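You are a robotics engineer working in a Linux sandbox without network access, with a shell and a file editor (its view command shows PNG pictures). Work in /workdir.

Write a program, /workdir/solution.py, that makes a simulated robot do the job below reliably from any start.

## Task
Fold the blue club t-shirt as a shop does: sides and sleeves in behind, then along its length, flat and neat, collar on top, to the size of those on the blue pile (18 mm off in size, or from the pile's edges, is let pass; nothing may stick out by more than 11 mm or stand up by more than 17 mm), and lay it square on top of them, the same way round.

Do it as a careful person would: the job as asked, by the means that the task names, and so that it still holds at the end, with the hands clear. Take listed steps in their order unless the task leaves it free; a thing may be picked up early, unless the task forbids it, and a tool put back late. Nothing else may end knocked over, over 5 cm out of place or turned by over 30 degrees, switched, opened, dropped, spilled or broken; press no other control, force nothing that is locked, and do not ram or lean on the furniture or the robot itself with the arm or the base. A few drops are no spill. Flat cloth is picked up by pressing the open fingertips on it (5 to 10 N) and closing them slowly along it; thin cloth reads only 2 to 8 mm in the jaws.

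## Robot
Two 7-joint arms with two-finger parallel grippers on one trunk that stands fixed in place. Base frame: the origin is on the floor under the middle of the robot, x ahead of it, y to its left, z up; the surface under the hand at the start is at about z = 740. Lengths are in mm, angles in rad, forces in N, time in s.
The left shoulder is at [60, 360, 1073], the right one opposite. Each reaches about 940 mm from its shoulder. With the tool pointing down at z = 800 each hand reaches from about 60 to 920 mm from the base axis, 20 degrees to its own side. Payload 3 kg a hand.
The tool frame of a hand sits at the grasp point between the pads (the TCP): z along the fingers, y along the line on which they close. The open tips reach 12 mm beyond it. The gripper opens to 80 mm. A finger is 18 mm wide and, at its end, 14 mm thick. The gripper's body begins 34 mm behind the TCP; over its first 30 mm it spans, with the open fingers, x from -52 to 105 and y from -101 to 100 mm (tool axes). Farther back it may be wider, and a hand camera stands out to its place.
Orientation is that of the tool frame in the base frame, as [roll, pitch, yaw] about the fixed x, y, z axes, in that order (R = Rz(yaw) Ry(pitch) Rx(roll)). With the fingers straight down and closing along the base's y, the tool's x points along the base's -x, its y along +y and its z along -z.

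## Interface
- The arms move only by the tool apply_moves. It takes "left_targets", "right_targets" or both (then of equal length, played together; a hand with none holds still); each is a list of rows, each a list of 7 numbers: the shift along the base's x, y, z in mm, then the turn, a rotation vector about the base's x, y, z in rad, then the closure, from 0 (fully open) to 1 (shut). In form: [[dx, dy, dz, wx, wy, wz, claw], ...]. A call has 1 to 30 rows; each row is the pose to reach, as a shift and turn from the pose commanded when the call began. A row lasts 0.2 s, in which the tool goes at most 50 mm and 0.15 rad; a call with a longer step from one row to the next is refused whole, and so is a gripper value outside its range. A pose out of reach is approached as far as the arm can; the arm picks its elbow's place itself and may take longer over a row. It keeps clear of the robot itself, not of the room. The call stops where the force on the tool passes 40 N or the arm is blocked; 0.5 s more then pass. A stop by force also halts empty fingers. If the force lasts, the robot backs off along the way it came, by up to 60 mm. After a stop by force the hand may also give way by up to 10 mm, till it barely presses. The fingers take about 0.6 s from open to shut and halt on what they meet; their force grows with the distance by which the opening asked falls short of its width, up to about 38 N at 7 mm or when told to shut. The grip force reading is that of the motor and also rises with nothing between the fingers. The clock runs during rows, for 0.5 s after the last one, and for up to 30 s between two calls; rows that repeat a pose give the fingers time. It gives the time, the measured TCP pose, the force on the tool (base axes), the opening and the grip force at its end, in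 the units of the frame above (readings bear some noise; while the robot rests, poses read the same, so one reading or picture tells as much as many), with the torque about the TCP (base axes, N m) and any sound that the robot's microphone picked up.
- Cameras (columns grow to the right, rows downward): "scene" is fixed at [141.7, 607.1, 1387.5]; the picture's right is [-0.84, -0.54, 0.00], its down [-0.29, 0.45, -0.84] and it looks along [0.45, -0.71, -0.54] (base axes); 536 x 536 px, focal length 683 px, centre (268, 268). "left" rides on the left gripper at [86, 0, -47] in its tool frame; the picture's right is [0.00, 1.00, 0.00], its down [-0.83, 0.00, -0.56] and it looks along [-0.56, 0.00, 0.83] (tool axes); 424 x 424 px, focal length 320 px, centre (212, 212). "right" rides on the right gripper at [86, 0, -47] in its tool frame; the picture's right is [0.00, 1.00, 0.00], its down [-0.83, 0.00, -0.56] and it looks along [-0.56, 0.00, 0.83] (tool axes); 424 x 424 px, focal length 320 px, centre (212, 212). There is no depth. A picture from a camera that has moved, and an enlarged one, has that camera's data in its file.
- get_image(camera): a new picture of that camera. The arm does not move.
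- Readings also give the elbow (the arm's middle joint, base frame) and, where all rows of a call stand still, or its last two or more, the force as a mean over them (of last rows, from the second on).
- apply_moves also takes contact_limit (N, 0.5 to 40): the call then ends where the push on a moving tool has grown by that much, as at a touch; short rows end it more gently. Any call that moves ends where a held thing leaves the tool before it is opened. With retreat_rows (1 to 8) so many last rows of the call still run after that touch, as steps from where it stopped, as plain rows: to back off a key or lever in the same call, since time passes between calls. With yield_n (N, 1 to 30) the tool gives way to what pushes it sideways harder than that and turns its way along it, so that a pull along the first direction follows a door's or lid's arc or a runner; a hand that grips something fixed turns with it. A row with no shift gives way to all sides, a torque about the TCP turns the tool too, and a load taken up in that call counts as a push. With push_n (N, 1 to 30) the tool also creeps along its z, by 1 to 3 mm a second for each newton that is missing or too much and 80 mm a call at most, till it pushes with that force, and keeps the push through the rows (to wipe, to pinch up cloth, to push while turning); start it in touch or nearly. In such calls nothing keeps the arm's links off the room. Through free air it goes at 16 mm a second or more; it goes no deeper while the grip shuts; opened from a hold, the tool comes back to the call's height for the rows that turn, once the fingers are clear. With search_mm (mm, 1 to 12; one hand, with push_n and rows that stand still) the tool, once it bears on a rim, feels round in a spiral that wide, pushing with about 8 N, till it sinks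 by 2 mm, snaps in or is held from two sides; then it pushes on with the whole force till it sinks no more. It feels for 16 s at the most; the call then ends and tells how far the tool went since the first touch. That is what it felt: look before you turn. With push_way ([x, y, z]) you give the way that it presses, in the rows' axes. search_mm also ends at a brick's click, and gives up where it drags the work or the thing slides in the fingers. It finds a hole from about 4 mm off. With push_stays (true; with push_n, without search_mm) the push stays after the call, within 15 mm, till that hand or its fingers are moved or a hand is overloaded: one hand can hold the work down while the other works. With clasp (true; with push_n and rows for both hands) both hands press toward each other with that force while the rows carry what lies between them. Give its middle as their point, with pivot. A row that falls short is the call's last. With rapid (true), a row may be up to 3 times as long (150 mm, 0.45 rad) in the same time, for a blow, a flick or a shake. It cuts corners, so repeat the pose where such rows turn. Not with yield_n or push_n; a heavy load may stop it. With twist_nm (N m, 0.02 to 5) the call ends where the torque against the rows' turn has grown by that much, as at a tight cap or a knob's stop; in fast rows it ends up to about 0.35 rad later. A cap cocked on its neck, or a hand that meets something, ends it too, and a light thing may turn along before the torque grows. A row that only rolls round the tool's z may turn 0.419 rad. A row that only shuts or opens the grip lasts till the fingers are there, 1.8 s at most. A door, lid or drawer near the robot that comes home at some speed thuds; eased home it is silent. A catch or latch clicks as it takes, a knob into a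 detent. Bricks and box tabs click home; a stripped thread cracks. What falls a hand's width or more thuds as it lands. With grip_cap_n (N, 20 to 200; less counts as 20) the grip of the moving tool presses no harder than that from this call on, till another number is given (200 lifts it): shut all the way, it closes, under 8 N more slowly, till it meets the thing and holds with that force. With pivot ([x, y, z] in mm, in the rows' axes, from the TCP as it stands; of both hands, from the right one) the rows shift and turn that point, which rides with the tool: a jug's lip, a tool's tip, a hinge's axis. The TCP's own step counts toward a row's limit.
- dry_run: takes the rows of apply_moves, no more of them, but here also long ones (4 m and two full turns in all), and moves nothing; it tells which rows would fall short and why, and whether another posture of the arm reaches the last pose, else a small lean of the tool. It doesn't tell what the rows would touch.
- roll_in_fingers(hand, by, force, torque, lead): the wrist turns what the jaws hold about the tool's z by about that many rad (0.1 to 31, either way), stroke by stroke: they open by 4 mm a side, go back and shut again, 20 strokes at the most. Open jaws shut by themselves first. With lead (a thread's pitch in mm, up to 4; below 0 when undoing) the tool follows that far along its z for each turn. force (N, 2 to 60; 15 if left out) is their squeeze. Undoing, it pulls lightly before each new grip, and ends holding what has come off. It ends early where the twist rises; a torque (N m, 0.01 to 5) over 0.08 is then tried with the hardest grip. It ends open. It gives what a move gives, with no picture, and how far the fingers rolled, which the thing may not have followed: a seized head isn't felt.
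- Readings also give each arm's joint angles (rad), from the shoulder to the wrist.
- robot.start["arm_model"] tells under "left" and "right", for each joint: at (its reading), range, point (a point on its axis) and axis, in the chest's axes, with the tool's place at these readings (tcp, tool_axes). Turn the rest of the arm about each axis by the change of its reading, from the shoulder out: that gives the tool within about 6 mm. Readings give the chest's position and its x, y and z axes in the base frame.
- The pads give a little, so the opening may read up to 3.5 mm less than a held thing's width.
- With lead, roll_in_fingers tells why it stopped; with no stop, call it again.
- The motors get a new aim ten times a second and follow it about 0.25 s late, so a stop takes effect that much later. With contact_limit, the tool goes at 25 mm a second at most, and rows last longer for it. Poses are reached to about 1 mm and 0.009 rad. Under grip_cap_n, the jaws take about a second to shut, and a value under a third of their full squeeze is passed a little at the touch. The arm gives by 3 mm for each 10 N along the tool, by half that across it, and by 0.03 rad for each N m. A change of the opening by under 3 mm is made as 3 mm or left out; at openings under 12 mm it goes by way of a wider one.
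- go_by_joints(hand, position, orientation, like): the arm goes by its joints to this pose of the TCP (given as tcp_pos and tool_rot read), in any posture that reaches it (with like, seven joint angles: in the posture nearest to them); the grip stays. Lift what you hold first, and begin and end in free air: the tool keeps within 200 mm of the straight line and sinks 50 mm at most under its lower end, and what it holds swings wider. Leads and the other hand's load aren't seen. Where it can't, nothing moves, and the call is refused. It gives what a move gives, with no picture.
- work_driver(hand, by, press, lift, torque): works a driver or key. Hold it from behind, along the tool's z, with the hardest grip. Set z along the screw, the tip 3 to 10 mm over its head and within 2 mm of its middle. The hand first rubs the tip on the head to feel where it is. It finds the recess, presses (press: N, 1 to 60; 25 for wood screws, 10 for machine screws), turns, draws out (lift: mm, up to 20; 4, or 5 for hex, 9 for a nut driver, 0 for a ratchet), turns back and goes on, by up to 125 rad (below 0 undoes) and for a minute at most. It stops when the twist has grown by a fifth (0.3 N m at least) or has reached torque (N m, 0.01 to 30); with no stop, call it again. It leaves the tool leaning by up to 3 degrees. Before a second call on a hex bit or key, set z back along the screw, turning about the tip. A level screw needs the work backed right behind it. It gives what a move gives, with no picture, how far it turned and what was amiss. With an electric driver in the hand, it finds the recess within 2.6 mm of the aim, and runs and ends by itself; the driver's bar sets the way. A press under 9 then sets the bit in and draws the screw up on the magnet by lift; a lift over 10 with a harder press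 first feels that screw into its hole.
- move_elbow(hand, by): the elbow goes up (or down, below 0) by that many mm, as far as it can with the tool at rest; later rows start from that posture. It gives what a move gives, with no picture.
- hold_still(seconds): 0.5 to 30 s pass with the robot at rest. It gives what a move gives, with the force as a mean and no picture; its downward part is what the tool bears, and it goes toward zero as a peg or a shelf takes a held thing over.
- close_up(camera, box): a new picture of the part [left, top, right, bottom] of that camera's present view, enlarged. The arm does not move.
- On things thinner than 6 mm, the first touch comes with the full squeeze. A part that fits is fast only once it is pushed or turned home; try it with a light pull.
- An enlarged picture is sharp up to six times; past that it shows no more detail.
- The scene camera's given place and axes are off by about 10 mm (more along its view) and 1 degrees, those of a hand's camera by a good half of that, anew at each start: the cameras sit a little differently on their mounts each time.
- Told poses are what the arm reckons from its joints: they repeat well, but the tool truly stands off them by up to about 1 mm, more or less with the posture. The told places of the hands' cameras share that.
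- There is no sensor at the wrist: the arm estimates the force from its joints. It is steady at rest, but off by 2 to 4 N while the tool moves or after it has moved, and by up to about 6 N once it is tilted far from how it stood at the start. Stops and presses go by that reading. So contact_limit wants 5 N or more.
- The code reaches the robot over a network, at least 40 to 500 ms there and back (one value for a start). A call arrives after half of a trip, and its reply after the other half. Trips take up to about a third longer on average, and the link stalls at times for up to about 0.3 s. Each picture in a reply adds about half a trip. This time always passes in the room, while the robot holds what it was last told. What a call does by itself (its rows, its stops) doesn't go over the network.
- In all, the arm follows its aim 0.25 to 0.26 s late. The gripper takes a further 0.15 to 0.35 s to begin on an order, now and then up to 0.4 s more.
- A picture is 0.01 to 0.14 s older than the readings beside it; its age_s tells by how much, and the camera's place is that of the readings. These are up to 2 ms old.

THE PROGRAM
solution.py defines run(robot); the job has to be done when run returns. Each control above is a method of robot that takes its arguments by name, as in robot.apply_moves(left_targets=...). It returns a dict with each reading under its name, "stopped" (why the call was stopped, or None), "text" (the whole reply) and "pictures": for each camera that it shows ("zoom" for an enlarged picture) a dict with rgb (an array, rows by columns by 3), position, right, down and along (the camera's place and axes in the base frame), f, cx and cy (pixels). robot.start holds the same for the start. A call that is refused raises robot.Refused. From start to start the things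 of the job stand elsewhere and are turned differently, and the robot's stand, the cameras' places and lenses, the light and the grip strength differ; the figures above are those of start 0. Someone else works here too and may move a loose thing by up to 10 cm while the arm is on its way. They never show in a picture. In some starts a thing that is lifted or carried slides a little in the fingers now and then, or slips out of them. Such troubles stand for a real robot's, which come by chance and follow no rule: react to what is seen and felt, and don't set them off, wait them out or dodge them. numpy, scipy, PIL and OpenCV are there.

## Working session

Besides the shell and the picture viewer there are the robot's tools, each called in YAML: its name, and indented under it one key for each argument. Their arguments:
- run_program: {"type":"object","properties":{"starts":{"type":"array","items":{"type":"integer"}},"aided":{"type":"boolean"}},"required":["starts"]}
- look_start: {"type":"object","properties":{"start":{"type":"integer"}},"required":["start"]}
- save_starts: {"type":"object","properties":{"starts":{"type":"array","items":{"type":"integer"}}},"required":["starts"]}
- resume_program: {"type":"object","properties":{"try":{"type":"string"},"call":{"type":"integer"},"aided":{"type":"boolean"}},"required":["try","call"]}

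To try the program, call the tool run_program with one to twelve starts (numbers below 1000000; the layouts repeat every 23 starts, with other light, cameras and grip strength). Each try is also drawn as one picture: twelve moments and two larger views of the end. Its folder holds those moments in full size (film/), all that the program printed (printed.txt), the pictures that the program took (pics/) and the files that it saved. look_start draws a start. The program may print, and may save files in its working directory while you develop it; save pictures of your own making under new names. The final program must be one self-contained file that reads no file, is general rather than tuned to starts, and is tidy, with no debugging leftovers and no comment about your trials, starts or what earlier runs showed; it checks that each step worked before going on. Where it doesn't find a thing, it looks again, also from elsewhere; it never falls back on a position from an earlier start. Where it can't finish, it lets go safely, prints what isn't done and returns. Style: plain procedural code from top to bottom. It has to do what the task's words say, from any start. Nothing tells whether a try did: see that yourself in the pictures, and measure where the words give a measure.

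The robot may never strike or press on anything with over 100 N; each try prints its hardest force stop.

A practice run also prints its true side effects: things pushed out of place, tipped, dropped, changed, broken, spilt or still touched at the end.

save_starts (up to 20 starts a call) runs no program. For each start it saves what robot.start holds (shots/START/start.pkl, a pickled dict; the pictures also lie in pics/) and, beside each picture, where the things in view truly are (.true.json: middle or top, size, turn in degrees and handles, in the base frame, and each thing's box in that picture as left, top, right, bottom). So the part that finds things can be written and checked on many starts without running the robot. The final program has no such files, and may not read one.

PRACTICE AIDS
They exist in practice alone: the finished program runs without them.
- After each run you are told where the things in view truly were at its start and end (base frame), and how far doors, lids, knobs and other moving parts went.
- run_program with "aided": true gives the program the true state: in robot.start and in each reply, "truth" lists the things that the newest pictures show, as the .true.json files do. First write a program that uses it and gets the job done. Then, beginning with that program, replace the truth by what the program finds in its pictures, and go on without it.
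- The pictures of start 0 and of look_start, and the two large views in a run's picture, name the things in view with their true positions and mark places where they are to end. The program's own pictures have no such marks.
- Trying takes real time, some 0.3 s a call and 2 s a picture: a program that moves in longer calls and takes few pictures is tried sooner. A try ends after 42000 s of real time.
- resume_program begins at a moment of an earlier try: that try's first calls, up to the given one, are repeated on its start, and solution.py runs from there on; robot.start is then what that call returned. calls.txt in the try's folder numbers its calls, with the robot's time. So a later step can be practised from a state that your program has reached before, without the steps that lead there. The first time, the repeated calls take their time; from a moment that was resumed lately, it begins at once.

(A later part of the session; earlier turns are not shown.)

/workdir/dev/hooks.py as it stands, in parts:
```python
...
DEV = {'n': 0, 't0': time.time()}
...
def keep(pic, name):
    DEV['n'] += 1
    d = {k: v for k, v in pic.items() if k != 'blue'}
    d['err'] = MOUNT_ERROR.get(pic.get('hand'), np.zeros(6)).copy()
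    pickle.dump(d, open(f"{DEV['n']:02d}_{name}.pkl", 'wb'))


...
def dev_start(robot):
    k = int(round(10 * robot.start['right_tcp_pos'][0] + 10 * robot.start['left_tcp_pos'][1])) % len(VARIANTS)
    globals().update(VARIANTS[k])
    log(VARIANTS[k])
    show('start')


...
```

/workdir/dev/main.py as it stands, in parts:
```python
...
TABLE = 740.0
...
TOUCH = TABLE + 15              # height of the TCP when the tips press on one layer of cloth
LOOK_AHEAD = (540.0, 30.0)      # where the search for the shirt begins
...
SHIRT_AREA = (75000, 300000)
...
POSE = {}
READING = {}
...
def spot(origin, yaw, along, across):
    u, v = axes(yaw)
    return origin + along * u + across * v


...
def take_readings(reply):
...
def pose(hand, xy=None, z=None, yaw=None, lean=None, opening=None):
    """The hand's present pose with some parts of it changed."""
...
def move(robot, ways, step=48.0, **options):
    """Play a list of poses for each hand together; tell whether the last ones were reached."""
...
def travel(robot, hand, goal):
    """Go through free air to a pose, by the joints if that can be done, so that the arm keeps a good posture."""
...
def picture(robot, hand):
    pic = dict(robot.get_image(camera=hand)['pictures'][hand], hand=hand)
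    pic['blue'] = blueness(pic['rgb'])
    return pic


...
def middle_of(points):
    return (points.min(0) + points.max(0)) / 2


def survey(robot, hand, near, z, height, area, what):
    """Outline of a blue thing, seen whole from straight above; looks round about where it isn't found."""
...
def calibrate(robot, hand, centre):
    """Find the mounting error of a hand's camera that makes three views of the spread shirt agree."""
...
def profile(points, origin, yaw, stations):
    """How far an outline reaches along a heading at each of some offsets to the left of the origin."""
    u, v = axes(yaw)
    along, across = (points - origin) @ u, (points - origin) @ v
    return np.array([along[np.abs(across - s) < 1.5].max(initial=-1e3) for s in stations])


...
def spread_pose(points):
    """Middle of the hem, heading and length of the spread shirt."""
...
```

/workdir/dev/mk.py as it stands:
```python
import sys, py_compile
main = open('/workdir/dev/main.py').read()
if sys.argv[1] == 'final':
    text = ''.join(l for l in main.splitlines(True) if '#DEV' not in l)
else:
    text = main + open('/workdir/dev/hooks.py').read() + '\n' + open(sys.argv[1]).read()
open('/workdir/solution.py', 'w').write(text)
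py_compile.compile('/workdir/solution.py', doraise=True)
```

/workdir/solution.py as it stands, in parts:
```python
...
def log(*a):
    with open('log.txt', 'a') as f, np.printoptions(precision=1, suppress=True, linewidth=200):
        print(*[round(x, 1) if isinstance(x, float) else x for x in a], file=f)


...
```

View /tmp/m.png

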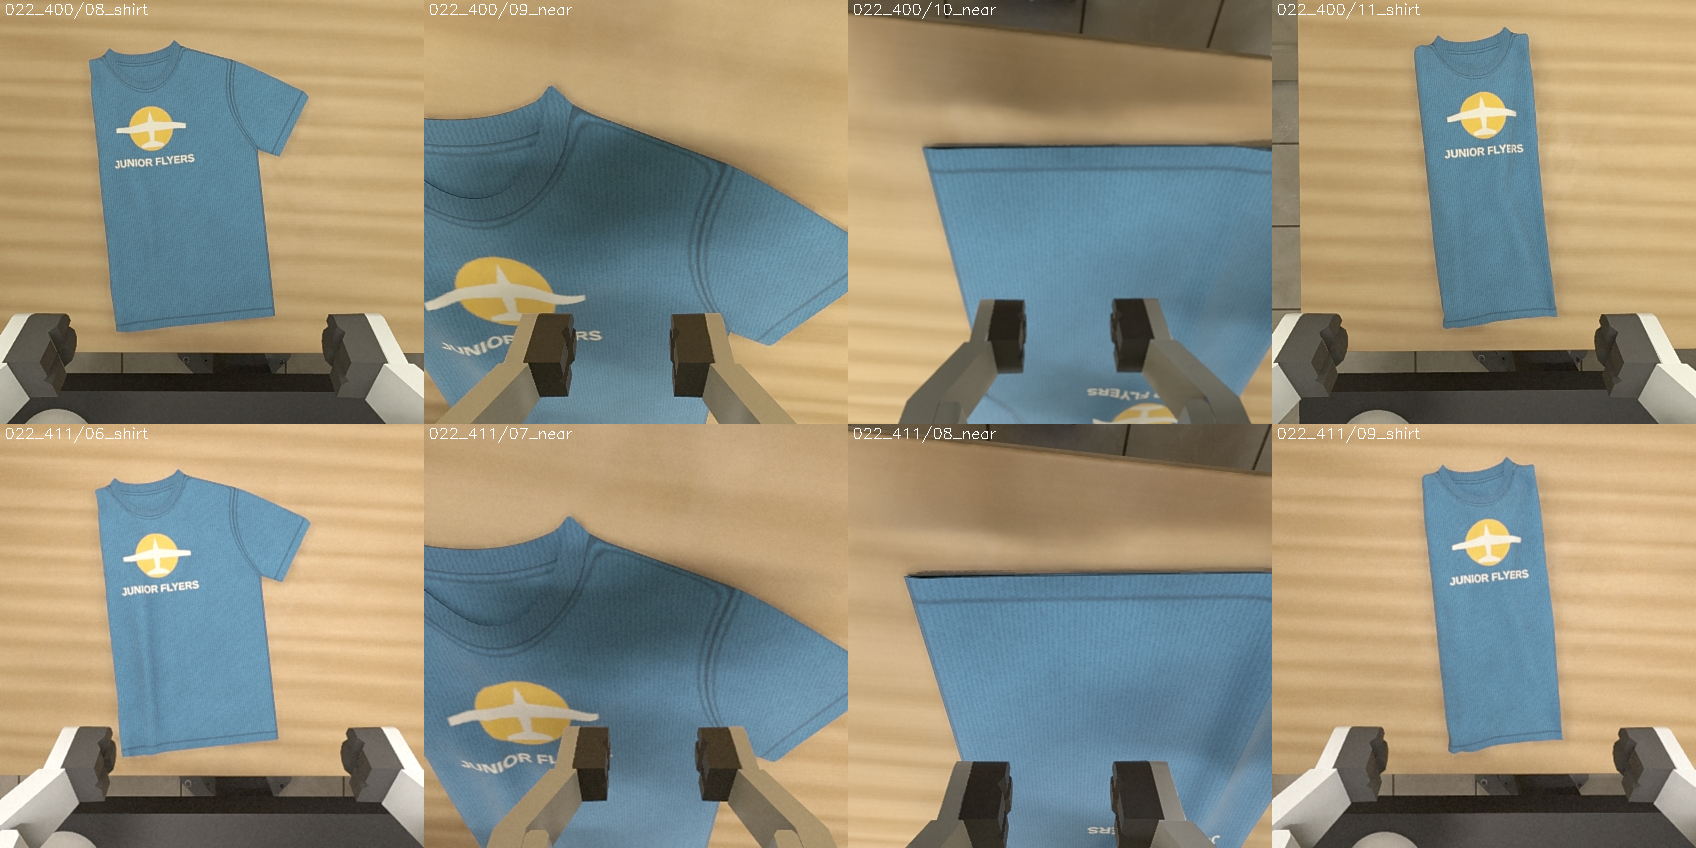

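```bash
cd /workdir/runs; for s in 301 304; do echo == $s; grep -E 'pinched|\[top|strip \[|placed|edges' 018_start$s/log.txt | cut -c1-200; done; ls 018_start304 | head -40; cd ../dev; python hmap.py 018 splaced placed 781; sed -n 1,200p ../runs/022_start400/calls.txt | cut -c1-150 | sed -n 25,62p
```

```text
== 301
[pinched] t=59.0 real=678 L[698, 143, 755, -178] w3.9/14.2 Fz6.9 R[262, 125, 755, 2] w3.9/10.5 Fz7.4 top None c [] neck [] []
[top] t=63.6 real=888 L[703, 41, 941, -178] w3.4/37.6 Fz-2.1 R[263, 20, 941, 2] w2.1/38.1 Fz-2.0 top None c [] neck [] []
[pinched] t=100.3 real=1484 L[740, 112, 755, -174] w3.4/37.8 Fz7.3 R[305, 67, 755, 6] w3.4/38.1 Fz8.4 top None c [] neck [] []
[top] t=103.0 real=1594 L[721, 287, 941, -174] w3.4/37.7 Fz-2.1 R[284, 239, 941, 6] w3.4/38.1 Fz-1.8 top None c [] neck [] []
   strip [524.2 172.2] 6.3 185.1 493.3 L [88. 89. 91. 92. 94. 93. 93. 94. 93.] R [91. 92. 92. 92. 93. 93. 93. 94. 93.]
   strip [524.2 172.2] 6.3 185.2 493.0 L [88. 89. 91. 92. 94. 93. 93. 94. 93.] R [91. 92. 92. 92. 93. 93. 93. 93. 93.]
[pinched] t=164.3 real=2089 L[525, 214, 759, -84] w6.2/34.5 Fz9.4 R[534, 132, 758, 97] w5.7/36.4 Fz9.0 top None c [] neck [] []
[placed] t=200.7 real=3118  top None c [] neck [] []
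   placed [ 657.  -131.1] 18.5 203.2 250.1 L [ 92.  95.  95.  98. 101. 104. 106. 105. 102.] R [ 94.  95.  95.  97. 101. 104. 105. 106. 105.]
== 304
[pinched] t=59.7 real=684 L[731, 290, 755, -160] w3.5/25.5 Fz6.0 R[321, 139, 756, 20] w4.7/7.3 Fz5.9 top None c [] neck [] []
[top] t=64.8 real=901 L[792, 127, 942, -160] w3.5/25.4 Fz0.2 R[379, -28, 941, 20] w4.3/7.5 Fz-2.1 top None c [] neck [] []
[pinched] t=102.3 real=1557 L[773, 157, 755, -173] w3.9/25.3 Fz7.6 R[340, 103, 756, 7] w3.1/3.6 Fz6.6 top None c [] neck [] []
[top] t=106.6 real=1697 L[751, 331, 940, -173] w3.9/25.2 Fz0.0 R[315, 273, 940, 7] w2.7/2.9 Fz-0.4 top None c [] neck [] []
   strip [559.2 216.7] 6.4 186.4 491.7 L [94. 95. 94. 94. 91. 90. 92. 94. 94.] R [99. 98. 96. 93. 93. 92. 92. 93. 93.]
   strip [559.  216.5] 6.4 186.5 491.5 L [94. 94. 95. 95. 91. 90. 92. 95. 94.] R [99. 97. 96. 93. 92. 92. 93. 93. 92.]
[pinched] t=184.4 real=2463 L[559, 258, 761, -84] w3.1/25.5 Fz8.1 R[569, 176, 758, 96] w6.6/3.8 Fz9.0 top None c [] neck [] []
   strip [560.4 215.1] 5.7 188.4 465.3 L [91. 93. 97. 98. 94. 91. 93. 93. 89.] R [-19. 102.  98.  95.  87.  89.  93.  95.  99.]
[pinched] t=220.0 real=3181 L[561, 257, 760, -84] w6.6/9.7 Fz8.7 R[570, 174, 758, 96] w3.9/9.3 Fz8.1 top None c [] neck [] []
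   strip [557.8 213.6] 5.1 188.9 465.5 L [ 91.  92.  97. 100.  95.  90.  92.  92.  88.] R [-23. 104. 100.  95.  84.  86.  93.  97. 100.]
[pinched] t=257.4 real=3712 L[559, 257, 760, -85] w8.6/20.0 Fz9.3 R[567, 173, 758, 95] w5.1/5.6 Fz8.5 top None c [] neck [] []
[placed] t=295.6 real=4325  top None c [] neck [] []
   placed [ 633.6 -125.9] 4.9 207.6 254.1 L [ 88.  98. 101. 101. 103. 105. 108. 106. 106.] R [ 93.  96.  99. 102. 104. 106. 107. 107. 105.]
01_shirt.pkl
02_shirt.pkl
03_pile.pkl
04_pile.pkl
05_shirt.pkl
06_shirt.pkl
07_shirt.pkl
08_pile.pkl
09_pile.pkl
10_pile.pkl
11_pile.pkl
12_shirt.pkl
13_shirt.pkl
14_shirt.pkl
15_hangS.pkl
16_placed.pkl
17_splaced.pkl
18_splaced.pkl
19_splaced.pkl
20_splaced.pkl
21_splaced.pkl
22_pile.pkl
calls.txt
film
film.png
log.txt
pics
printed.txt
solution.py
start300 [16. 20. 23. 26. 29. 30.]
start301 [12. 18. 20. 23. 24. 26.]
start302 [10. 19. 21. 24. 26. 28.]
start303 [ 5. 14. 17. 19. 22. 27.]
start304 [ 9. 25. 32. 36. 38. 40.]
start305 [13. 18. 20. 22. 23. 24.]
start306 [11. 16. 18. 23. 25. 26.]
start307 [10. 16. 18. 20. 22. 25.]
start308 [15. 21. 24. 27. 28. 29.]
start309 [-2. -2. 21. 43. 61. 61.]
start310 [14. 18. 21. 24. 27. 28.]
start311 [10. 16. 19. 21. 22. 24.]
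25 43.7 s get_image
26 46.8 s go_by_joints
27 48.1 s apply_moves
28 52.5 s go_by_joints
29 53.8 s apply_moves
30 54.6 s apply_moves
31 54.8 s get_image
32 55.0 s get_image
33 56.2 s apply_moves
34 57.6 s apply_moves
35 63.8 s apply_moves
36 65.4 s apply_moves
37 68.2 s apply_moves
38 72.2 s apply_moves
39 73.8 s apply_moves
40 75.2 s apply_moves
41 79.2 s go_by_joints
42 80.7 s apply_moves
43 83.4 s go_by_joints
44 84.7 s apply_moves
45 84.8 s get_image
46 88.1 s go_by_joints
47 89.6 s apply_moves
48 93.8 s go_by_joints
49 95.1 s apply_moves
50 96.2 s apply_moves
51 96.3 s get_image
52 96.6 s get_image
53 97.8 s apply_moves
54 99.2 s apply_moves
55 105.4 s apply_moves
56 106.3 s apply_moves
57 108.8 s apply_moves
58 111.6 s apply_moves
59 113.0 s apply_moves
60 114.5 s apply_moves
61 118.7 s go_by_joints
62 120.2 s apply_moves
```

View /tmp/m.png

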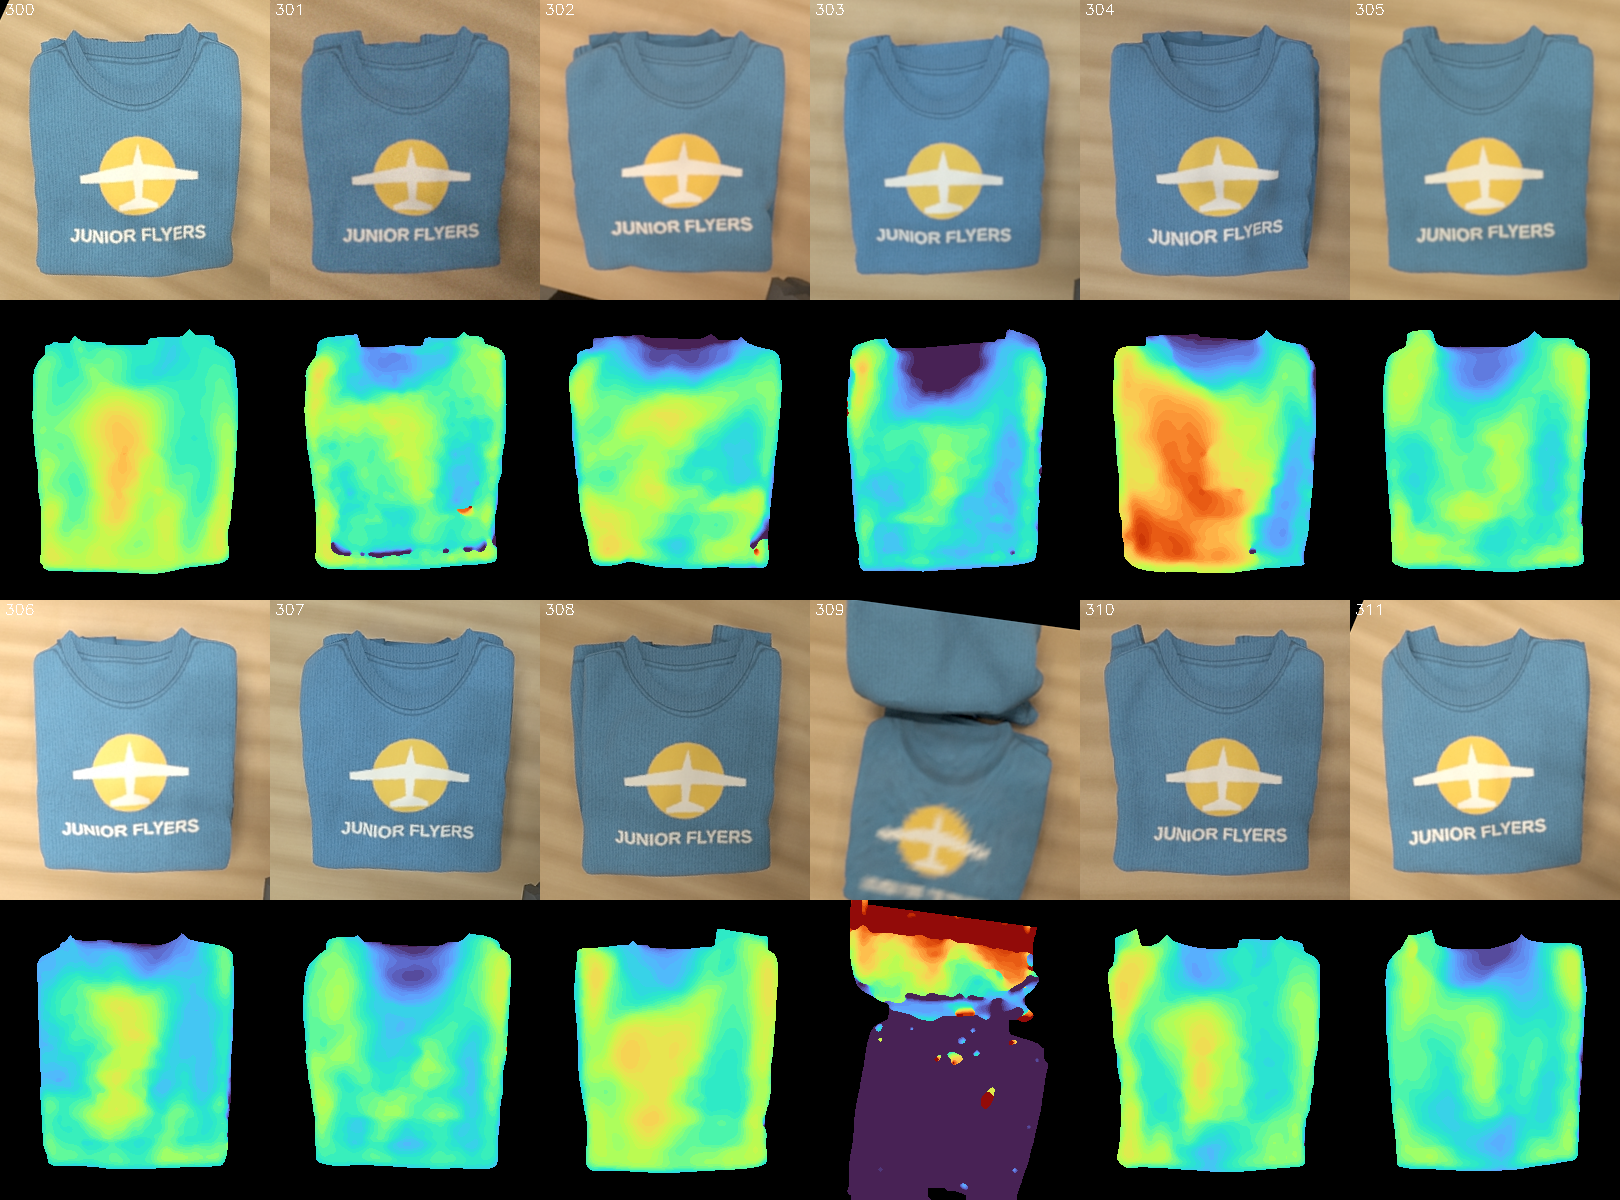

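```bash
cd /workdir/dev; cat > pin2.py <<'E'
import re,glob,sys,numpy as np
rows=[]
for n in sys.argv[1:]:
  for d in sorted(glob.glob(f'/workdir/runs/{n}_start*'),key=lambda d:int(d.split('start')[-1])):
    L=open(d+'/log.txt').read().split('\n')
    try:
        half=[l for l in L if l.startswith('half')][0]
        pile=[l for l in L if l.startswith('pile')][0]
    except IndexError: continue
    h=[float(x) for x in re.findall(r'-?[\d.]+',half)]; p=[float(x) for x in re.findall(r'-?[\d.]+',pile)]
    P=[l for l in L if l.startswith('[pinched]')]; T=[l for l in L if l.startswith('[top]')]
    def t(l): return [round(float(a)+0.04*float(b),1) for a,b in re.findall(r'w([\d.]+)/([\d.]+)',l)]
    width=p[3]-(10 if int(n)>=21 else 18)
    fz=re.findall(r'Fz(-?[\d.]+)',P[1])
    rows.append((round(h[3]-(width/2-2),1),d.split('/')[-1],'w',round(width,1),'2nd',t(P[1]),t(T[1]),fz,'1st',t(P[0]),t(T[0])))
for r in sorted(rows): print(*r)
E
python pin2.py 018 021 022; grep -n "SPRING\|width = " ../runs/018_start304/solution.py | head; grep -n "lean_for(hand, xy, yaws" ../runs/018_start304/solution.py; git -C /workdir log 2>/dev/null | head -1; ls /workdir/dev
```

```text
75.2 021_start321 w 193.8 2nd [4.8, 4.7] [4.8, 4.4] ['6.9', '7.7'] 1st [4.5, 4.5] [4.3, 4.1]
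75.4 022_start406 w 194.3 2nd [5.1, 5.0] [5.1, 5.0] ['6.5', '7.0'] 1st [4.8, 5.1] [4.8, 5.1]
76.0 021_start320 w 193.6 2nd [5.1, 4.8] [4.8, 4.8] ['7.8', '7.0'] 1st [4.5, 5.1] [4.5, 5.1]
77.3 022_start402 w 193.1 2nd [5.0, 5.0] [5.0, 5.0] ['6.7', '6.0'] 1st [4.7, 4.7] [4.4, 4.7]
77.4 021_start314 w 193.1 2nd [5.1, 5.1] [5.1, 4.7] ['6.2', '8.5'] 1st [4.8, 4.7] [4.5, 4.7]
78.6 022_start404 w 194.4 2nd [4.9, 4.9] [4.9, 4.9] ['6.7', '5.9'] 1st [4.6, 5.2] [4.6, 5.2]
79.2 021_start313 w 192.2 2nd [4.2, 5.0] [4.2, 5.0] ['6.7', '7.1'] 1st [4.4, 5.0] [4.4, 5.0]
80.8 018_start309 w 184.6 2nd [4.8, 4.7] [4.8, 4.5] ['7.2', '6.8'] 1st [4.9, 4.9] [4.6, 5.0]
81.7 021_start312 w 195.9 2nd [5.2, 5.0] [5.2, 5.0] ['7.2', '6.8'] 1st [4.6, 5.0] [4.4, 5.3]
82.2 022_start408 w 193.3 2nd [5.1, 4.7] [5.1, 4.5] ['6.1', '6.8'] 1st [4.8, 3.9] [4.6, 3.5]
82.6 018_start303 w 183.2 2nd [5.0, 5.0] [5.0, 5.0] ['7.8', '7.0'] 1st [4.9, 4.7] [4.7, 4.6]
82.6 018_start307 w 184.7 2nd [5.0, 4.9] [5.1, 4.9] ['7.5', '8.0'] 1st [4.8, 5.0] [4.6, 5.0]
83.1 021_start333 w 194.2 2nd [5.0, 4.1] [5.0, 3.4] ['8.3', '6.1'] 1st [5.0, 4.4] [5.0, 4.4]
84.2 022_start401 w 193.4 2nd [5.0, 4.4] [5.0, 4.4] ['6.4', '7.2'] 1st [4.9, 4.6] [4.6, 4.5]
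85.8 018_start311 w 184.8 2nd [5.0, 4.2] [4.9, 4.2] ['6.8', '8.1'] 1st [5.2, 4.3] [5.1, 4.1]
86.8 021_start322 w 197.5 2nd [5.0, 4.9] [4.9, 4.9] ['8.0', '6.7'] 1st [4.3, 4.9] [4.3, 4.9]
87.2 022_start400 w 193.6 2nd [4.8, 2.7] [4.9, 2.7] ['7.2', '6.7'] 1st [4.6, 4.8] [4.6, 4.8]
87.5 022_start411 w 193.0 2nd [5.1, 3.0] [5.1, 3.0] ['7.6', '6.5'] 1st [4.7, 5.1] [4.7, 5.0]
87.7 018_start302 w 185.0 2nd [5.0, 4.3] [5.0, 3.9] ['6.5', '8.1'] 1st [4.4, 5.0] [4.1, 5.0]
88.5 022_start403 w 193.7 2nd [5.1, 5.2] [5.1, 4.9] ['6.6', '7.2'] 1st [4.3, 5.1] [4.3, 5.1]
89.8 022_start410 w 194.2 2nd [4.9, 5.0] [4.7, 5.0] ['6.1', '8.3'] 1st [4.9, 5.1] [4.6, 5.1]
90.0 022_start407 w 193.6 2nd [4.9, 5.0] [4.9, 4.9] ['6.5', '5.9'] 1st [4.7, 5.2] [4.5, 5.3]
90.3 021_start316 w 193.6 2nd [5.0, 4.9] [5.0, 4.9] ['7.3', '6.8'] 1st [4.3, 4.3] [4.4, 4.0]
90.7 018_start308 w 187.0 2nd [5.1, 4.8] [5.1, 4.8] ['6.7', '7.1'] 1st [4.6, 5.1] [4.7, 4.8]
90.8 021_start317 w 193.3 2nd [5.0, 4.6] [4.8, 4.4] ['6.1', '6.9'] 1st [4.7, 5.3] [4.6, 5.3]
90.9 021_start318 w 195.1 2nd [4.9, 5.0] [4.9, 5.1] ['6.5', '8.3'] 1st [4.7, 4.2] [4.7, 4.1]
91.2 018_start300 w 187.5 2nd [4.9, 5.0] [4.9, 5.0] ['9.3', '10.1'] 1st [4.7, 5.0] [4.7, 5.0]
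91.2 018_start304 w 186.3 2nd [4.9, 3.2] [4.9, 2.8] ['7.6', '6.6'] 1st [4.5, 5.0] [4.5, 4.6]
91.2 022_start405 w 193.9 2nd [5.0, 5.0] [5.0, 5.0] ['6.8', '6.1'] 1st [4.5, 4.3] [4.4, 4.3]
91.8 021_start319 w 192.5 2nd [5.2, 4.4] [5.2, 4.1] ['6.1', '9.5'] 1st [5.2, 5.2] [4.8, 5.2]
92.9 018_start305 w 185.4 2nd [5.0, 5.0] [4.6, 5.0] ['7.9', '6.0'] 1st [4.7, 5.0] [4.7, 5.0]
94.3 018_start310 w 185.8 2nd [5.1, 5.1] [5.1, 5.1] ['5.9', '7.3'] 1st [4.7, 4.1] [4.5, 3.6]
95.0 018_start306 w 184.2 2nd [5.1, 5.2] [5.1, 5.0] ['6.3', '7.0'] 1st [4.6, 4.8] [4.6, 4.8]
95.6 021_start315 w 195.1 2nd [4.9, 5.0] [4.8, 5.0] ['7.0', '7.1'] 1st [4.6, 5.0] [4.6, 5.0]
97.3 022_start409 w 192.3 2nd [4.9, 3.8] [4.8, 3.7] ['6.5', '7.0'] 1st [4.8, 3.7] [4.9, 3.3]
102.9 018_start301 w 184.0 2nd [4.9, 4.9] [4.9, 4.9] ['7.3', '8.4'] 1st [4.5, 4.3] [4.9, 3.6]
599:    width = V['W']
394:    if pinch(robot, {hand: pose(hand, xy, TOUCH, yaws[hand], lean_for(hand, xy, yaws[hand]), 30)
bal.py
c1.py
c2.py
c3.py
c4.py
c5.py
c6.py
c8.py
calt.py
e1.py
e2.py
e3.py
e4.py
e5.py
fake.py
hmap.py
hooks.py
lib.py
main.py
main_c3.py
main_c4.py
main_c5.py
main_c6.py
main_c7.py
main_c8.py
mk.py
mk.sh
ortho.py
p1.py
p2.py
p3.py
p4.py
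pin.py
pin2.py
sheet.py
tv.py
vis.py
```

```bash
cd /workdir/dev; cat > e6.py <<'E'
VARIANTS = [dict()]
import itertools


def thick():
    return round(READING['right_gripper_width'] + 0.04 * READING['right_gripper_force'], 2)


def one_pinch(robot, shirt, v, inset, opening, force, stepped, tag):
    points = survey(robot, 'right', shirt, TABLE + 2, 600, SHIRT_AREA, 'shirt')
    hem, yaw, length = spread_pose(points)
    local = np.median(profile(points, hem, yaw + 180, -(v + np.arange(-12, 13, 4.0))))
    grip = pose('right', spot(hem, yaw, inset - local, v), TOUCH, yaw, (0, 0), opening)
    up = lambda h: grip + [0, 0, h, 0, 0, 0, 0]
    travel(robot, 'right', up(110))
    move(robot, {'right': [up(20)]})
    move(robot, {'right': [up(2)]}, 10, contact_limit=6)
    shut = [pose('right', opening=o) for o in np.arange(opening - 4, 12, -4.0)] if stepped else []
    t0 = READING['time']
    move(robot, {'right': [pose('right')] * 3 + shut + [pose('right', opening=0)]}, push_n=force, push_way=[0, 0, -1])
    a = (READING['right_gripper_width'], READING['right_gripper_force'], thick(), round(POSE['right'][2], 1), READING['right_force'][2], round(READING['time'] - t0, 1))
    move(robot, {'right': [pose('right', z=TOUCH + 24)]}, 30)
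    b = thick()
    keep(picture(robot, 'right'), 'tent')
    log('P', tag, DEV['n'], round(v), inset, opening, force, stepped, *a, b, round(local, 1))
    move(robot, {'right': [pose('right', z=TOUCH + 3), pose('right', z=TOUCH + 3, opening=opening), pose('right', z=TOUCH + 8, opening=opening), pose('right', z=TOUCH + 110, opening=opening)]}, 36)
    return a[2]


def run(robot):
    take_readings(robot.start)
    dev_start(robot)
    rng = np.random.default_rng(int(abs(robot.start['right_tcp_pos'][0] * 10)))
    shirt = middle_of(survey(robot, 'right', LOOK_AHEAD, TABLE + 2, 600, SHIRT_AREA, 'shirt'))
    calibrate(robot, 'right', shirt)
    combos = list(itertools.product((14, 22), (30, 38), (7, 9.5), (0, 1)))
    for k, c in enumerate(rng.permutation(16)):
        if time.time() - DEV['t0'] > 7000:
            break
        v = [-120, 0, 120, -60, 60][k % 5] + rng.uniform(-15, 15)
        inset, opening, force, stepped = combos[c]
        if one_pinch(robot, shirt, v, inset, opening, force, stepped, 'first') < 3.8:
            one_pinch(robot, shirt, v, inset + 6, opening + 8, 9.5, 0, 'retry')
E
python mk.py e6.py; cd /workdir/dev; timeout 200 python fake.py 3 | tail -8
```

```text
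Traceback (most recent call last):
  File "/workdir/dev/fake.py", line 66, in <module>
    sol.run(Robot())
    ~~~~~~~^^^^^^^^^
  File "/workdir/solution.py", line 778, in run
    if one_pinch(robot, shirt, v, inset, opening, force, stepped, 'first') < 3.8:
       ~~~~~~~~~^^^^^^^^^^^^^^^^^^^^^^^^^^^^^^^^^^^^^^^^^^^^^^^^^^^^^^^^^^
  File "/workdir/solution.py", line 746, in one_pinch
    points = survey(robot, 'right', shirt, TABLE + 2, 600, SHIRT_AREA, 'shirt')
  File "/workdir/solution.py", line 283, in survey
    raise Trouble(f'the {what} was not found')
sol.Trouble: the shirt was not found
```

```bash
cat /tmp/fake/log.txt | cut -c1-200 | head
```

```text
{}
[start] t=0.0 real=0 R[473, -405, 1000, 0] w80.0/0.0 Fz0.0
calibrate right [ 0.1 -0.   0.   0.   0.1  0. ]
P first 3 -116 22 30 9.5 0 4.0 25.0 5.0 757.0 0.0 1.5 5.0 -0.4
P first 6 15 22 38 9.5 0 4.0 25.0 5.0 757.0 0.0 1.5 5.0 1.2
P first 9 110 14 30 9.5 0 7.0 25.0 8.0 757.0 0.0 1.5 8.0 -1000.0
```

run_program:
  starts: [400,401,402,404,405,406,407,408,409,411,312,333]
  aided: true

```text
start 400: the program ran to its end; ended at 412 s after 219 calls; force stops 1, the hardest at 40 N; side effects: none; picture: runs/023_start400/film.png
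truly, at the start (base frame, mm): blue club t-shirt middle [538.0, -84.0, 742.0], its own corners (two of the hem, then the upper outer ends) [[297.0, 122.0, 742.0], [262.0, -241.0, 743.0], [639.0, -369.0, 743.0], [690.0, 178.0, 743.0]], the middle of its top edge [761.0, -105.0, 742.0], 100% lying open; folded blue t-shirt middle [677.0, -556.0, 771.0], turned -73.0 degrees; folded blue t-shirt middle [687.0, -543.0, 750.0], turned -76.0 degrees
truly, at the end (base frame, mm): blue club t-shirt middle [512.0, -87.0, 743.0], its own corners (two of the hem, then the upper outer ends) [[262.0, 69.0, 742.0], [255.0, -195.0, 746.0], [614.0, -362.0, 742.0], [643.0, 176.0, 742.0]], the middle of its top edge [738.0, -99.0, 742.0], 96% lying open

start 401: the program ran to its end; ended at 443 s after 217 calls; force stops 0; side effects: none; picture: runs/023_start401/film.png
truly, at the start (base frame, mm): blue club t-shirt middle [556.0, -3.0, 742.0], its own corners (two of the hem, then the upper outer ends) [[290.0, 170.0, 742.0], [303.0, -194.0, 743.0], [693.0, -272.0, 743.0], [673.0, 276.0, 743.0]], the middle of its top edge [780.0, 6.0, 742.0], 100% lying open; folded blue t-shirt middle [550.0, -425.0, 771.0], turned -99.0 degrees; folded blue t-shirt middle [559.0, -430.0, 750.0], turned -102.0 degrees
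truly, at the end (base frame, mm): blue club t-shirt middle [529.0, -4.0, 743.0], its own corners (two of the hem, then the upper outer ends) [[267.0, 126.0, 733.0], [277.0, -150.0, 743.0], [653.0, -268.0, 742.0], [634.0, 268.0, 742.0]], the middle of its top edge [756.0, 4.0, 742.0], 96% lying open; folded blue t-shirt middle [550.0, -425.0, 771.0], turned -99.0 degrees; folded blue t-shirt middle [559.0, -430.0, 750.0], turned -102.0 degrees

start 402: the program ran to its end; ended at 453 s after 230 calls; force stops 0; side effects: none; picture: runs/023_start402/film.png
truly, at the start (base frame, mm): blue club t-shirt middle [555.0, -63.0, 742.0], its own corners (two of the hem, then the upper outer ends) [[330.0, 161.0, 742.0], [268.0, -198.0, 743.0], [633.0, -355.0, 743.0], [727.0, 185.0, 743.0]], the middle of its top edge [776.0, -102.0, 742.0], 100% lying open; folded blue t-shirt middle [565.0, -496.0, 771.0], turned -91.0 degrees; folded blue t-shirt middle [574.0, -493.0, 750.0], turned -93.0 degrees
truly, at the end (base frame, mm): blue club t-shirt middle [526.0, -71.0, 743.0], its own corners (two of the hem, then the upper outer ends) [[285.0, 104.0, 748.0], [258.0, -190.0, 742.0], [619.0, -352.0, 742.0], [672.0, 188.0, 742.0]], the middle of its top edge [751.0, -92.0, 742.0], 99% lying open; folded blue t-shirt middle [565.0, -496.0, 771.0], turned -91.0 degrees; folded blue t-shirt middle [574.0, -493.0, 750.0], turned -93.0 degrees

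start 404: the program ran to its end; ended at 461 s after 219 calls; force stops 4, the hardest at 40 N; side effects: none; picture: runs/023_start404/film.png
truly, at the start (base frame, mm): blue club t-shirt middle [576.0, -71.0, 742.0], its own corners (two of the hem, then the upper outer ends) [[300.0, 86.0, 742.0], [335.0, -277.0, 743.0], [729.0, -332.0, 743.0], [676.0, 214.0, 743.0]], the middle of its top edge [799.0, -49.0, 742.0], 100% lying open; folded blue t-shirt middle [645.0, -511.0, 771.0], turned -81.0 degrees; folded blue t-shirt middle [657.0, -499.0, 750.0], turned -84.0 degrees
truly, at the end (base frame, mm): blue club t-shirt middle [552.0, -80.0, 743.0], its own corners (two of the hem, then the upper outer ends) [[274.0, 33.0, 742.0], [319.0, -244.0, 743.0], [702.0, -332.0, 742.0], [634.0, 203.0, 742.0]], the middle of its top edge [777.0, -51.0, 742.0], 97% lying open; folded blue t-shirt middle [645.0, -511.0, 771.0], turned -81.0 degrees; folded blue t-shirt middle [657.0, -499.0, 750.0], turned -84.0 degrees

start 405: the program ran to its end; ended at 392 s after 206 calls; force stops 0; side effects: none; picture: runs/023_start405/film.png
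truly, at the start (base frame, mm): blue club t-shirt middle [552.0, -4.0, 742.0], its own corners (two of the hem, then the upper outer ends) [[283.0, 164.0, 742.0], [303.0, -201.0, 743.0], [694.0, -271.0, 743.0], [664.0, 277.0, 743.0]], the middle of its top edge [776.0, 8.0, 742.0], 100% lying open; folded blue t-shirt middle [679.0, -449.0, 771.0], turned -101.0 degrees; folded blue t-shirt middle [689.0, -453.0, 750.0], turned -103.0 degrees
truly, at the end (base frame, mm): blue club t-shirt middle [528.0, -11.0, 743.0], its own corners (two of the hem, then the upper outer ends) [[257.0, 124.0, 742.0], [287.0, -194.0, 742.0], [674.0, -269.0, 741.0], [621.0, 271.0, 742.0]], the middle of its top edge [752.0, 11.0, 742.0], 100% lying open

start 406: the program ran to its end; ended at 460 s after 208 calls; force stops 0; side effects: none; picture: runs/023_start406/film.png
truly, at the start (base frame, mm): blue club t-shirt middle [544.0, -20.0, 742.0], its own corners (two of the hem, then the upper outer ends) [[264.0, 130.0, 742.0], [308.0, -232.0, 743.0], [702.0, -277.0, 743.0], [637.0, 268.0, 743.0]], the middle of its top edge [766.0, 7.0, 742.0], 100% lying open; folded blue t-shirt middle [676.0, -491.0, 771.0], turned -97.0 degrees; folded blue t-shirt middle [685.0, -495.0, 750.0], turned -100.0 degrees
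truly, at the end (base frame, mm): blue club t-shirt middle [516.0, -32.0, 743.0], its own corners (two of the hem, then the upper outer ends) [[235.0, 71.0, 742.0], [288.0, -206.0, 749.0], [677.0, -277.0, 742.0], [585.0, 254.0, 742.0]], the middle of its top edge [739.0, 7.0, 742.0], 97% lying open

start 407: the program ran to its end; ended at 483 s after 250 calls; force stops 0; side effects: none; picture: runs/023_start407/film.png
truly, at the start (base frame, mm): blue club t-shirt middle [525.0, 3.0, 742.0], its own corners (two of the hem, then the upper outer ends) [[260.0, 177.0, 742.0], [271.0, -187.0, 743.0], [660.0, -267.0, 743.0], [643.0, 282.0, 743.0]], the middle of its top edge [749.0, 10.0, 742.0], 100% lying open; folded blue t-shirt middle [697.0, -410.0, 771.0], turned -87.0 degrees; folded blue t-shirt middle [707.0, -403.0, 750.0], turned -89.0 degrees
truly, at the end (base frame, mm): blue club t-shirt middle [495.0, -8.0, 743.0], its own corners (two of the hem, then the upper outer ends) [[224.0, 126.0, 744.0], [256.0, -175.0, 742.0], [642.0, -266.0, 741.0], [590.0, 274.0, 742.0]], the middle of its top edge [719.0, 14.0, 742.0], 100% lying open

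start 408: the program ran to its end; ended at 422 s after 206 calls; force stops 0; side effects: none; picture: runs/023_start408/film.png
truly, at the start (base frame, mm): blue club t-shirt middle [544.0, 9.0, 742.0], its own corners (two of the hem, then the upper outer ends) [[277.0, 180.0, 742.0], [292.0, -184.0, 743.0], [682.0, -260.0, 743.0], [660.0, 288.0, 743.0]], the middle of its top edge [768.0, 18.0, 742.0], 100% lying open; folded blue t-shirt middle [665.0, -410.0, 771.0], turned -100.0 degrees; folded blue t-shirt middle [675.0, -415.0, 750.0], turned -102.0 degrees
truly, at the end (base frame, mm): blue club t-shirt middle [518.0, 8.0, 743.0], its own corners (two of the hem, then the upper outer ends) [[252.0, 137.0, 742.0], [269.0, -140.0, 745.0], [645.0, -255.0, 742.0], [622.0, 282.0, 742.0]], the middle of its top edge [745.0, 18.0, 742.0], 96% lying open

start 409: the program ran to its end; ended at 432 s after 231 calls; force stops 2, the hardest at 40 N; side effects: none; picture: runs/023_start409/film.png
truly, at the start (base frame, mm): blue club t-shirt middle [539.0, -72.0, 742.0], its own corners (two of the hem, then the upper outer ends) [[253.0, 65.0, 742.0], [313.0, -295.0, 743.0], [709.0, -322.0, 743.0], [619.0, 219.0, 743.0]], the middle of its top edge [760.0, -35.0, 742.0], 100% lying open; folded blue t-shirt middle [564.0, -547.0, 771.0], turned -102.0 degrees; folded blue t-shirt middle [573.0, -550.0, 750.0], turned -104.0 degrees
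truly, at the end (base frame, mm): blue club t-shirt middle [513.0, -76.0, 743.0], its own corners (two of the hem, then the upper outer ends) [[232.0, 16.0, 742.0], [283.0, -257.0, 742.0], [675.0, -321.0, 742.0], [578.0, 208.0, 742.0]], the middle of its top edge [736.0, -36.0, 742.0], 96% lying open; folded blue t-shirt middle [564.0, -547.0, 771.0], turned -102.0 degrees; folded blue t-shirt middle [573.0, -550.0, 750.0], turned -104.0 degrees

start 411: the program ran to its end; ended at 436 s after 250 calls; force stops 0; side effects: none; picture: runs/023_start411/film.png
truly, at the start (base frame, mm): blue club t-shirt middle [538.0, 29.0, 742.0], its own corners (two of the hem, then the upper outer ends) [[313.0, 253.0, 742.0], [251.0, -106.0, 743.0], [616.0, -263.0, 743.0], [710.0, 278.0, 743.0]], the middle of its top edge [759.0, -9.0, 742.0], 100% lying open; folded blue t-shirt middle [655.0, -451.0, 771.0], turned -80.0 degrees; folded blue t-shirt middle [666.0, -439.0, 750.0], turned -83.0 degrees
truly, at the end (base frame, mm): blue club t-shirt middle [511.0, 30.0, 743.0], its own corners (two of the hem, then the upper outer ends) [[285.0, 233.0, 742.0], [231.0, -81.0, 745.0], [583.0, -257.0, 742.0], [676.0, 277.0, 742.0]], the middle of its top edge [733.0, -9.0, 742.0], 100% lying open

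start 312: the program ran to its end; ended at 419 s after 230 calls; force stops 0; side effects: none; picture: runs/023_start312/film.png
truly, at the start (base frame, mm): blue club t-shirt middle [576.0, -71.0, 742.0], its own corners (two of the hem, then the upper outer ends) [[300.0, 86.0, 742.0], [335.0, -278.0, 743.0], [729.0, -332.0, 743.0], [676.0, 214.0, 743.0]], the middle of its top edge [799.0, -50.0, 742.0], 100% lying open; folded blue t-shirt middle [645.0, -511.0, 771.0], turned -81.0 degrees; folded blue t-shirt middle [657.0, -499.0, 750.0], turned -84.0 degrees
truly, at the end (base frame, mm): blue club t-shirt middle [552.0, -80.0, 743.0], its own corners (two of the hem, then the upper outer ends) [[275.0, 30.0, 750.0], [318.0, -270.0, 742.0], [703.0, -332.0, 741.0], [633.0, 203.0, 742.0]], the middle of its top edge [777.0, -50.0, 742.0], 99% lying open; folded blue t-shirt middle [657.0, -499.0, 750.0], turned -84.0 degrees

start 333: the program ran to its end; ended at 419 s after 219 calls; force stops 2, the hardest at 40 N; side effects: none; picture: runs/023_start333/film.png
truly, at the start (base frame, mm): blue club t-shirt middle [555.0, -63.0, 742.0], its own corners (two of the hem, then the upper outer ends) [[330.0, 161.0, 742.0], [268.0, -198.0, 743.0], [633.0, -355.0, 743.0], [727.0, 185.0, 743.0]], the middle of its top edge [776.0, -102.0, 742.0], 100% lying open; folded blue t-shirt middle [565.0, -496.0, 771.0], turned -91.0 degrees; folded blue t-shirt middle [574.0, -493.0, 750.0], turned -93.0 degrees
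truly, at the end (base frame, mm): blue club t-shirt middle [527.0, -62.0, 743.0], its own corners (two of the hem, then the upper outer ends) [[291.0, 113.0, 743.0], [250.0, -173.0, 749.0], [605.0, -347.0, 742.0], [679.0, 187.0, 742.0]], the middle of its top edge [751.0, -95.0, 742.0], 97% lying open
```

```bash
cd /workdir/dev; cat > an6.py <<'E'
import glob,numpy as np,itertools,pickle
R=[]
for d in sorted(glob.glob('/workdir/runs/023_start*')):
    k=0
    for l in open(d+'/log.txt'):
        if l.startswith('P '):
            p=l.split(); R.append(dict(d=d,tag=p[1],n=int(p[2]),v=float(p[3]),inset=float(p[4]),op=float(p[5]),F=float(p[6]),st=int(p[7]),w=float(p[8]),g=float(p[9]),t=float(p[10]),z=float(p[11]),fz=float(p[12]),dt=float(p[13]),t2=float(p[14]),loc=float(p[15]),k=k)); k+=p[1]=='first'
        elif '!!' in l and 'asked' not in l: print(d[-3:],k,l[:170].strip())
pickle.dump(R,open('/tmp/R.pkl','wb'))
F=[r for r in R if r['tag']=='first']
def s(rs):
    t=np.array([r['t'] for r in rs]); t2=np.array([r['t2'] for r in rs])
    return f"n={len(t)} med={np.median(t):.2f} mean={np.minimum(t,5).mean():.2f} <3.6:{(t<3.6).sum()} <4.4:{(t<4.4).sum()} >5.8:{(t>5.8).sum()} | lifted <3.3:{(t2<3.3).sum()} <4.2:{(t2<4.2).sum()} dt={np.mean([r['dt'] for r in rs]):.1f}"
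print(s(F))
for key in ('inset','op','F','st'):
    for val in sorted({r[key] for r in F}): print(key,val,s([r for r in F if r[key]==val]))
for a,b in itertools.product((14,22),(30,38)): print(a,b,s([r for r in F if r['inset']==a and r['op']==b]))
for lo in (0,5,10): print('k',lo,s([r for r in F if lo<=r['k']<lo+5+(lo==10)]))
for i,r in enumerate(R):
    if r['tag']=='retry': q=R[i-1]; print(r['d'][-3:],q['k'],q['inset'],q['op'],q['F'],q['st'],'t',q['t'],q['t2'],'loc',q['loc'],'->',r['t'],r['t2'])
E
python an6.py
```

```text
333 3 !! stopped in row 4 (right hand): the force on the tool passed its limit at 40 N (the readings are from after the stop); the commanded pose is now the measured one []
333 8 !! stopped in row 4 (right hand): the force on the tool passed its limit at 40 N (the readings are from after the stop); the commanded pose is now the measured one []
400 6 !! stopped in row 4 (right hand): the force on the tool passed its limit at 40 N (the readings are from after the stop); the commanded pose is now the measured one []
404 3 !! stopped in row 10 (right hand): the force on the tool passed its limit at 40 N (the readings are from after the stop); the commanded pose is now the measured one []
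404 5 !! stopped in row 1 (right hand): the force on the tool passed its limit at 40 N (the readings are from after the stop); the commanded pose is now the measured one []
404 9 !! stopped in row 8 (right hand): the force on the tool passed its limit at 40 N (the readings are from after the stop); the commanded pose is now the measured one []
404 14 !! stopped in row 4 (right hand): the force on the tool passed its limit at 40 N (the readings are from after the stop); the commanded pose is now the measured one []
409 10 !! stopped in row 4 (right hand): the force on the tool passed its limit at 40 N (the readings are from after the stop); the commanded pose is now the measured one []
409 15 !! stopped in row 5 (right hand): the force on the tool passed its limit at 40 N (the readings are from after the stop); the commanded pose is now the measured one []
n=188 med=4.50 mean=4.34 <3.6:29 <4.4:79 >5.8:8 | lifted <3.3:26 <4.2:81 dt=5.4
inset 14.0 n=94 med=4.60 mean=4.37 <3.6:15 <4.4:38 >5.8:3 | lifted <3.3:12 <4.2:40 dt=5.6
inset 22.0 n=94 med=4.40 mean=4.32 <3.6:14 <4.4:41 >5.8:5 | lifted <3.3:14 <4.2:41 dt=5.2
op 30.0 n=92 med=4.00 mean=4.01 <3.6:27 <4.4:61 >5.8:3 | lifted <3.3:24 <4.2:66 dt=5.3
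op 38.0 n=96 med=4.80 mean=4.67 <3.6:2 <4.4:18 >5.8:5 | lifted <3.3:2 <4.2:15 dt=5.4
F 7.0 n=92 med=4.55 mean=4.39 <3.6:10 <4.4:35 >5.8:1 | lifted <3.3:12 <4.2:37 dt=5.6
F 9.5 n=96 med=4.40 mean=4.30 <3.6:19 <4.4:44 >5.8:7 | lifted <3.3:14 <4.2:44 dt=5.1
st 0 n=95 med=4.30 mean=4.19 <3.6:20 <4.4:52 >5.8:3 | lifted <3.3:18 <4.2:44 dt=4.5
st 1 n=93 med=4.70 mean=4.50 <3.6:9 <4.4:27 >5.8:5 | lifted <3.3:8 <4.2:37 dt=6.2
14 30 n=46 med=4.00 mean=4.05 <3.6:14 <4.4:30 >5.8:1 | lifted <3.3:11 <4.2:32 dt=5.6
14 38 n=48 med=4.90 mean=4.67 <3.6:1 <4.4:8 >5.8:2 | lifted <3.3:1 <4.2:8 dt=5.5
22 30 n=46 med=4.00 mean=3.97 <3.6:13 <4.4:31 >5.8:2 | lifted <3.3:13 <4.2:34 dt=5.1
22 38 n=48 med=4.80 mean=4.66 <3.6:1 <4.4:10 >5.8:3 | lifted <3.3:1 <4.2:7 dt=5.3
k 0 n=60 med=4.80 mean=4.46 <3.6:9 <4.4:21 >5.8:1 | lifted <3.3:7 <4.2:21 dt=5.5
k 5 n=60 med=4.40 mean=4.28 <3.6:7 <4.4:27 >5.8:2 | lifted <3.3:7 <4.2:26 dt=5.2
k 10 n=68 med=4.40 mean=4.30 <3.6:13 <4.4:31 >5.8:5 | lifted <3.3:12 <4.2:34 dt=5.4
312 3 14.0 30.0 9.5 1 t 3.5 3.5 loc 0.4 -> 5.0 4.7
312 4 14.0 30.0 9.5 0 t 3.1 3.0 loc 2.4 -> 5.0 4.7
312 8 22.0 30.0 9.5 0 t 3.5 3.5 loc 1.3 -> 4.8 4.5
312 15 14.0 30.0 7.0 1 t 3.7 3.7 loc 2.2 -> 5.0 4.7
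333 4 22.0 30.0 9.5 1 t 3.5 3.5 loc -0.1 -> 5.0 5.0
333 13 14.0 30.0 9.5 0 t 3.1 3.0 loc -1.2 -> 4.6 4.5
333 14 14.0 30.0 7.0 0 t 3.5 3.4 loc 1.8 -> 5.6 5.6
400 3 14.0 38.0 9.5 0 t 3.7 3.6 loc -0.5 -> 5.1 4.7
400 5 22.0 30.0 7.0 1 t 3.6 3.6 loc -2.8 -> 3.9 3.9
400 9 14.0 30.0 9.5 1 t 3.2 3.3 loc 0.4 -> 5.2 4.8
401 9 14.0 38.0 7.0 0 t 3.7 3.5 loc 4.0 -> 5.5 5.5
401 11 14.0 30.0 9.5 1 t 3.3 3.3 loc -0.5 -> 5.0 5.0
401 13 14.0 38.0 7.0 1 t 3.3 3.2 loc -4.0 -> 4.8 4.8
402 5 22.0 30.0 7.0 0 t 2.8 2.8 loc 0.5 -> 4.7 4.7
402 7 22.0 30.0 7.0 1 t 3.7 3.1 loc 5.3 -> 5.0 5.0
402 8 22.0 30.0 9.5 0 t 3.0 2.7 loc 0.5 -> 4.2 4.2
402 9 14.0 30.0 7.0 0 t 3.1 3.1 loc 1.3 -> 4.2 4.2
404 4 22.0 30.0 9.5 0 t 3.0 3.0 loc 2.8 -> 4.6 4.6
404 13 22.0 30.0 9.5 1 t 3.5 3.2 loc -4.3 -> 4.4 4.4
404 15 22.0 30.0 7.0 1 t 3.5 3.5 loc -3.1 -> 4.6 4.6
405 12 22.0 30.0 7.0 0 t 3.0 3.0 loc 5.7 -> 5.0 5.0
405 14 14.0 30.0 9.5 0 t 3.3 3.0 loc -0.1 -> 4.6 4.6
406 3 22.0 30.0 9.5 1 t 3.8 3.7 loc -0.7 -> 5.1 5.0
406 8 14.0 30.0 9.5 0 t 3.7 3.7 loc -0.7 -> 4.4 4.4
406 11 14.0 30.0 9.5 1 t 3.8 3.7 loc -1.6 -> 4.7 4.4
406 13 14.0 38.0 7.0 0 t 3.7 3.7 loc -1.8 -> 5.0 5.0
407 3 22.0 30.0 7.0 0 t 2.9 2.8 loc -0.2 -> 4.4 4.4
407 4 14.0 30.0 9.5 0 t 2.9 2.9 loc 2.3 -> 4.5 4.5
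407 7 22.0 30.0 9.5 0 t 3.8 3.0 loc 2.0 -> 4.6 4.4
407 10 22.0 30.0 9.5 1 t 3.2 3.2 loc 1.3 -> 4.5 4.4
407 14 14.0 30.0 7.0 0 t 2.9 2.9 loc 1.7 -> 4.4 4.5
407 15 14.0 30.0 7.0 1 t 3.7 3.2 loc 3.4 -> 4.8 4.8
408 4 14.0 30.0 9.5 0 t 3.0 3.0 loc -1.2 -> 5.1 5.1
408 8 22.0 30.0 7.0 0 t 3.6 3.6 loc 0.3 -> 4.3 4.2
408 9 14.0 30.0 9.5 1 t 3.6 3.9 loc 1.6 -> 5.0 5.0
408 13 22.0 30.0 9.5 0 t 2.9 2.9 loc -1.6 -> 5.1 5.1
409 7 14.0 30.0 9.5 0 t 3.0 3.0 loc 1.4 -> 4.8 4.8
409 9 22.0 30.0 7.0 0 t 3.8 3.4 loc -1.9 -> 4.8 4.8
409 12 22.0 38.0 9.5 0 t 3.3 3.4 loc 5.6 -> 4.4 4.4
411 1 22.0 30.0 7.0 1 t 3.7 3.7 loc -0.1 -> 4.5 4.5
411 2 22.0 30.0 9.5 0 t 3.0 3.0 loc 5.3 -> 4.4 4.4
411 3 14.0 30.0 9.5 1 t 3.4 3.4 loc 1.9 -> 4.3 4.3
411 8 22.0 30.0 7.0 0 t 2.8 2.8 loc 0.5 -> 4.8 4.7
411 10 14.0 38.0 9.5 0 t 3.8 3.7 loc 3.0 -> 4.0 4.1
411 12 14.0 30.0 7.0 0 t 2.8 2.8 loc 3.9 -> 4.5 4.1
```

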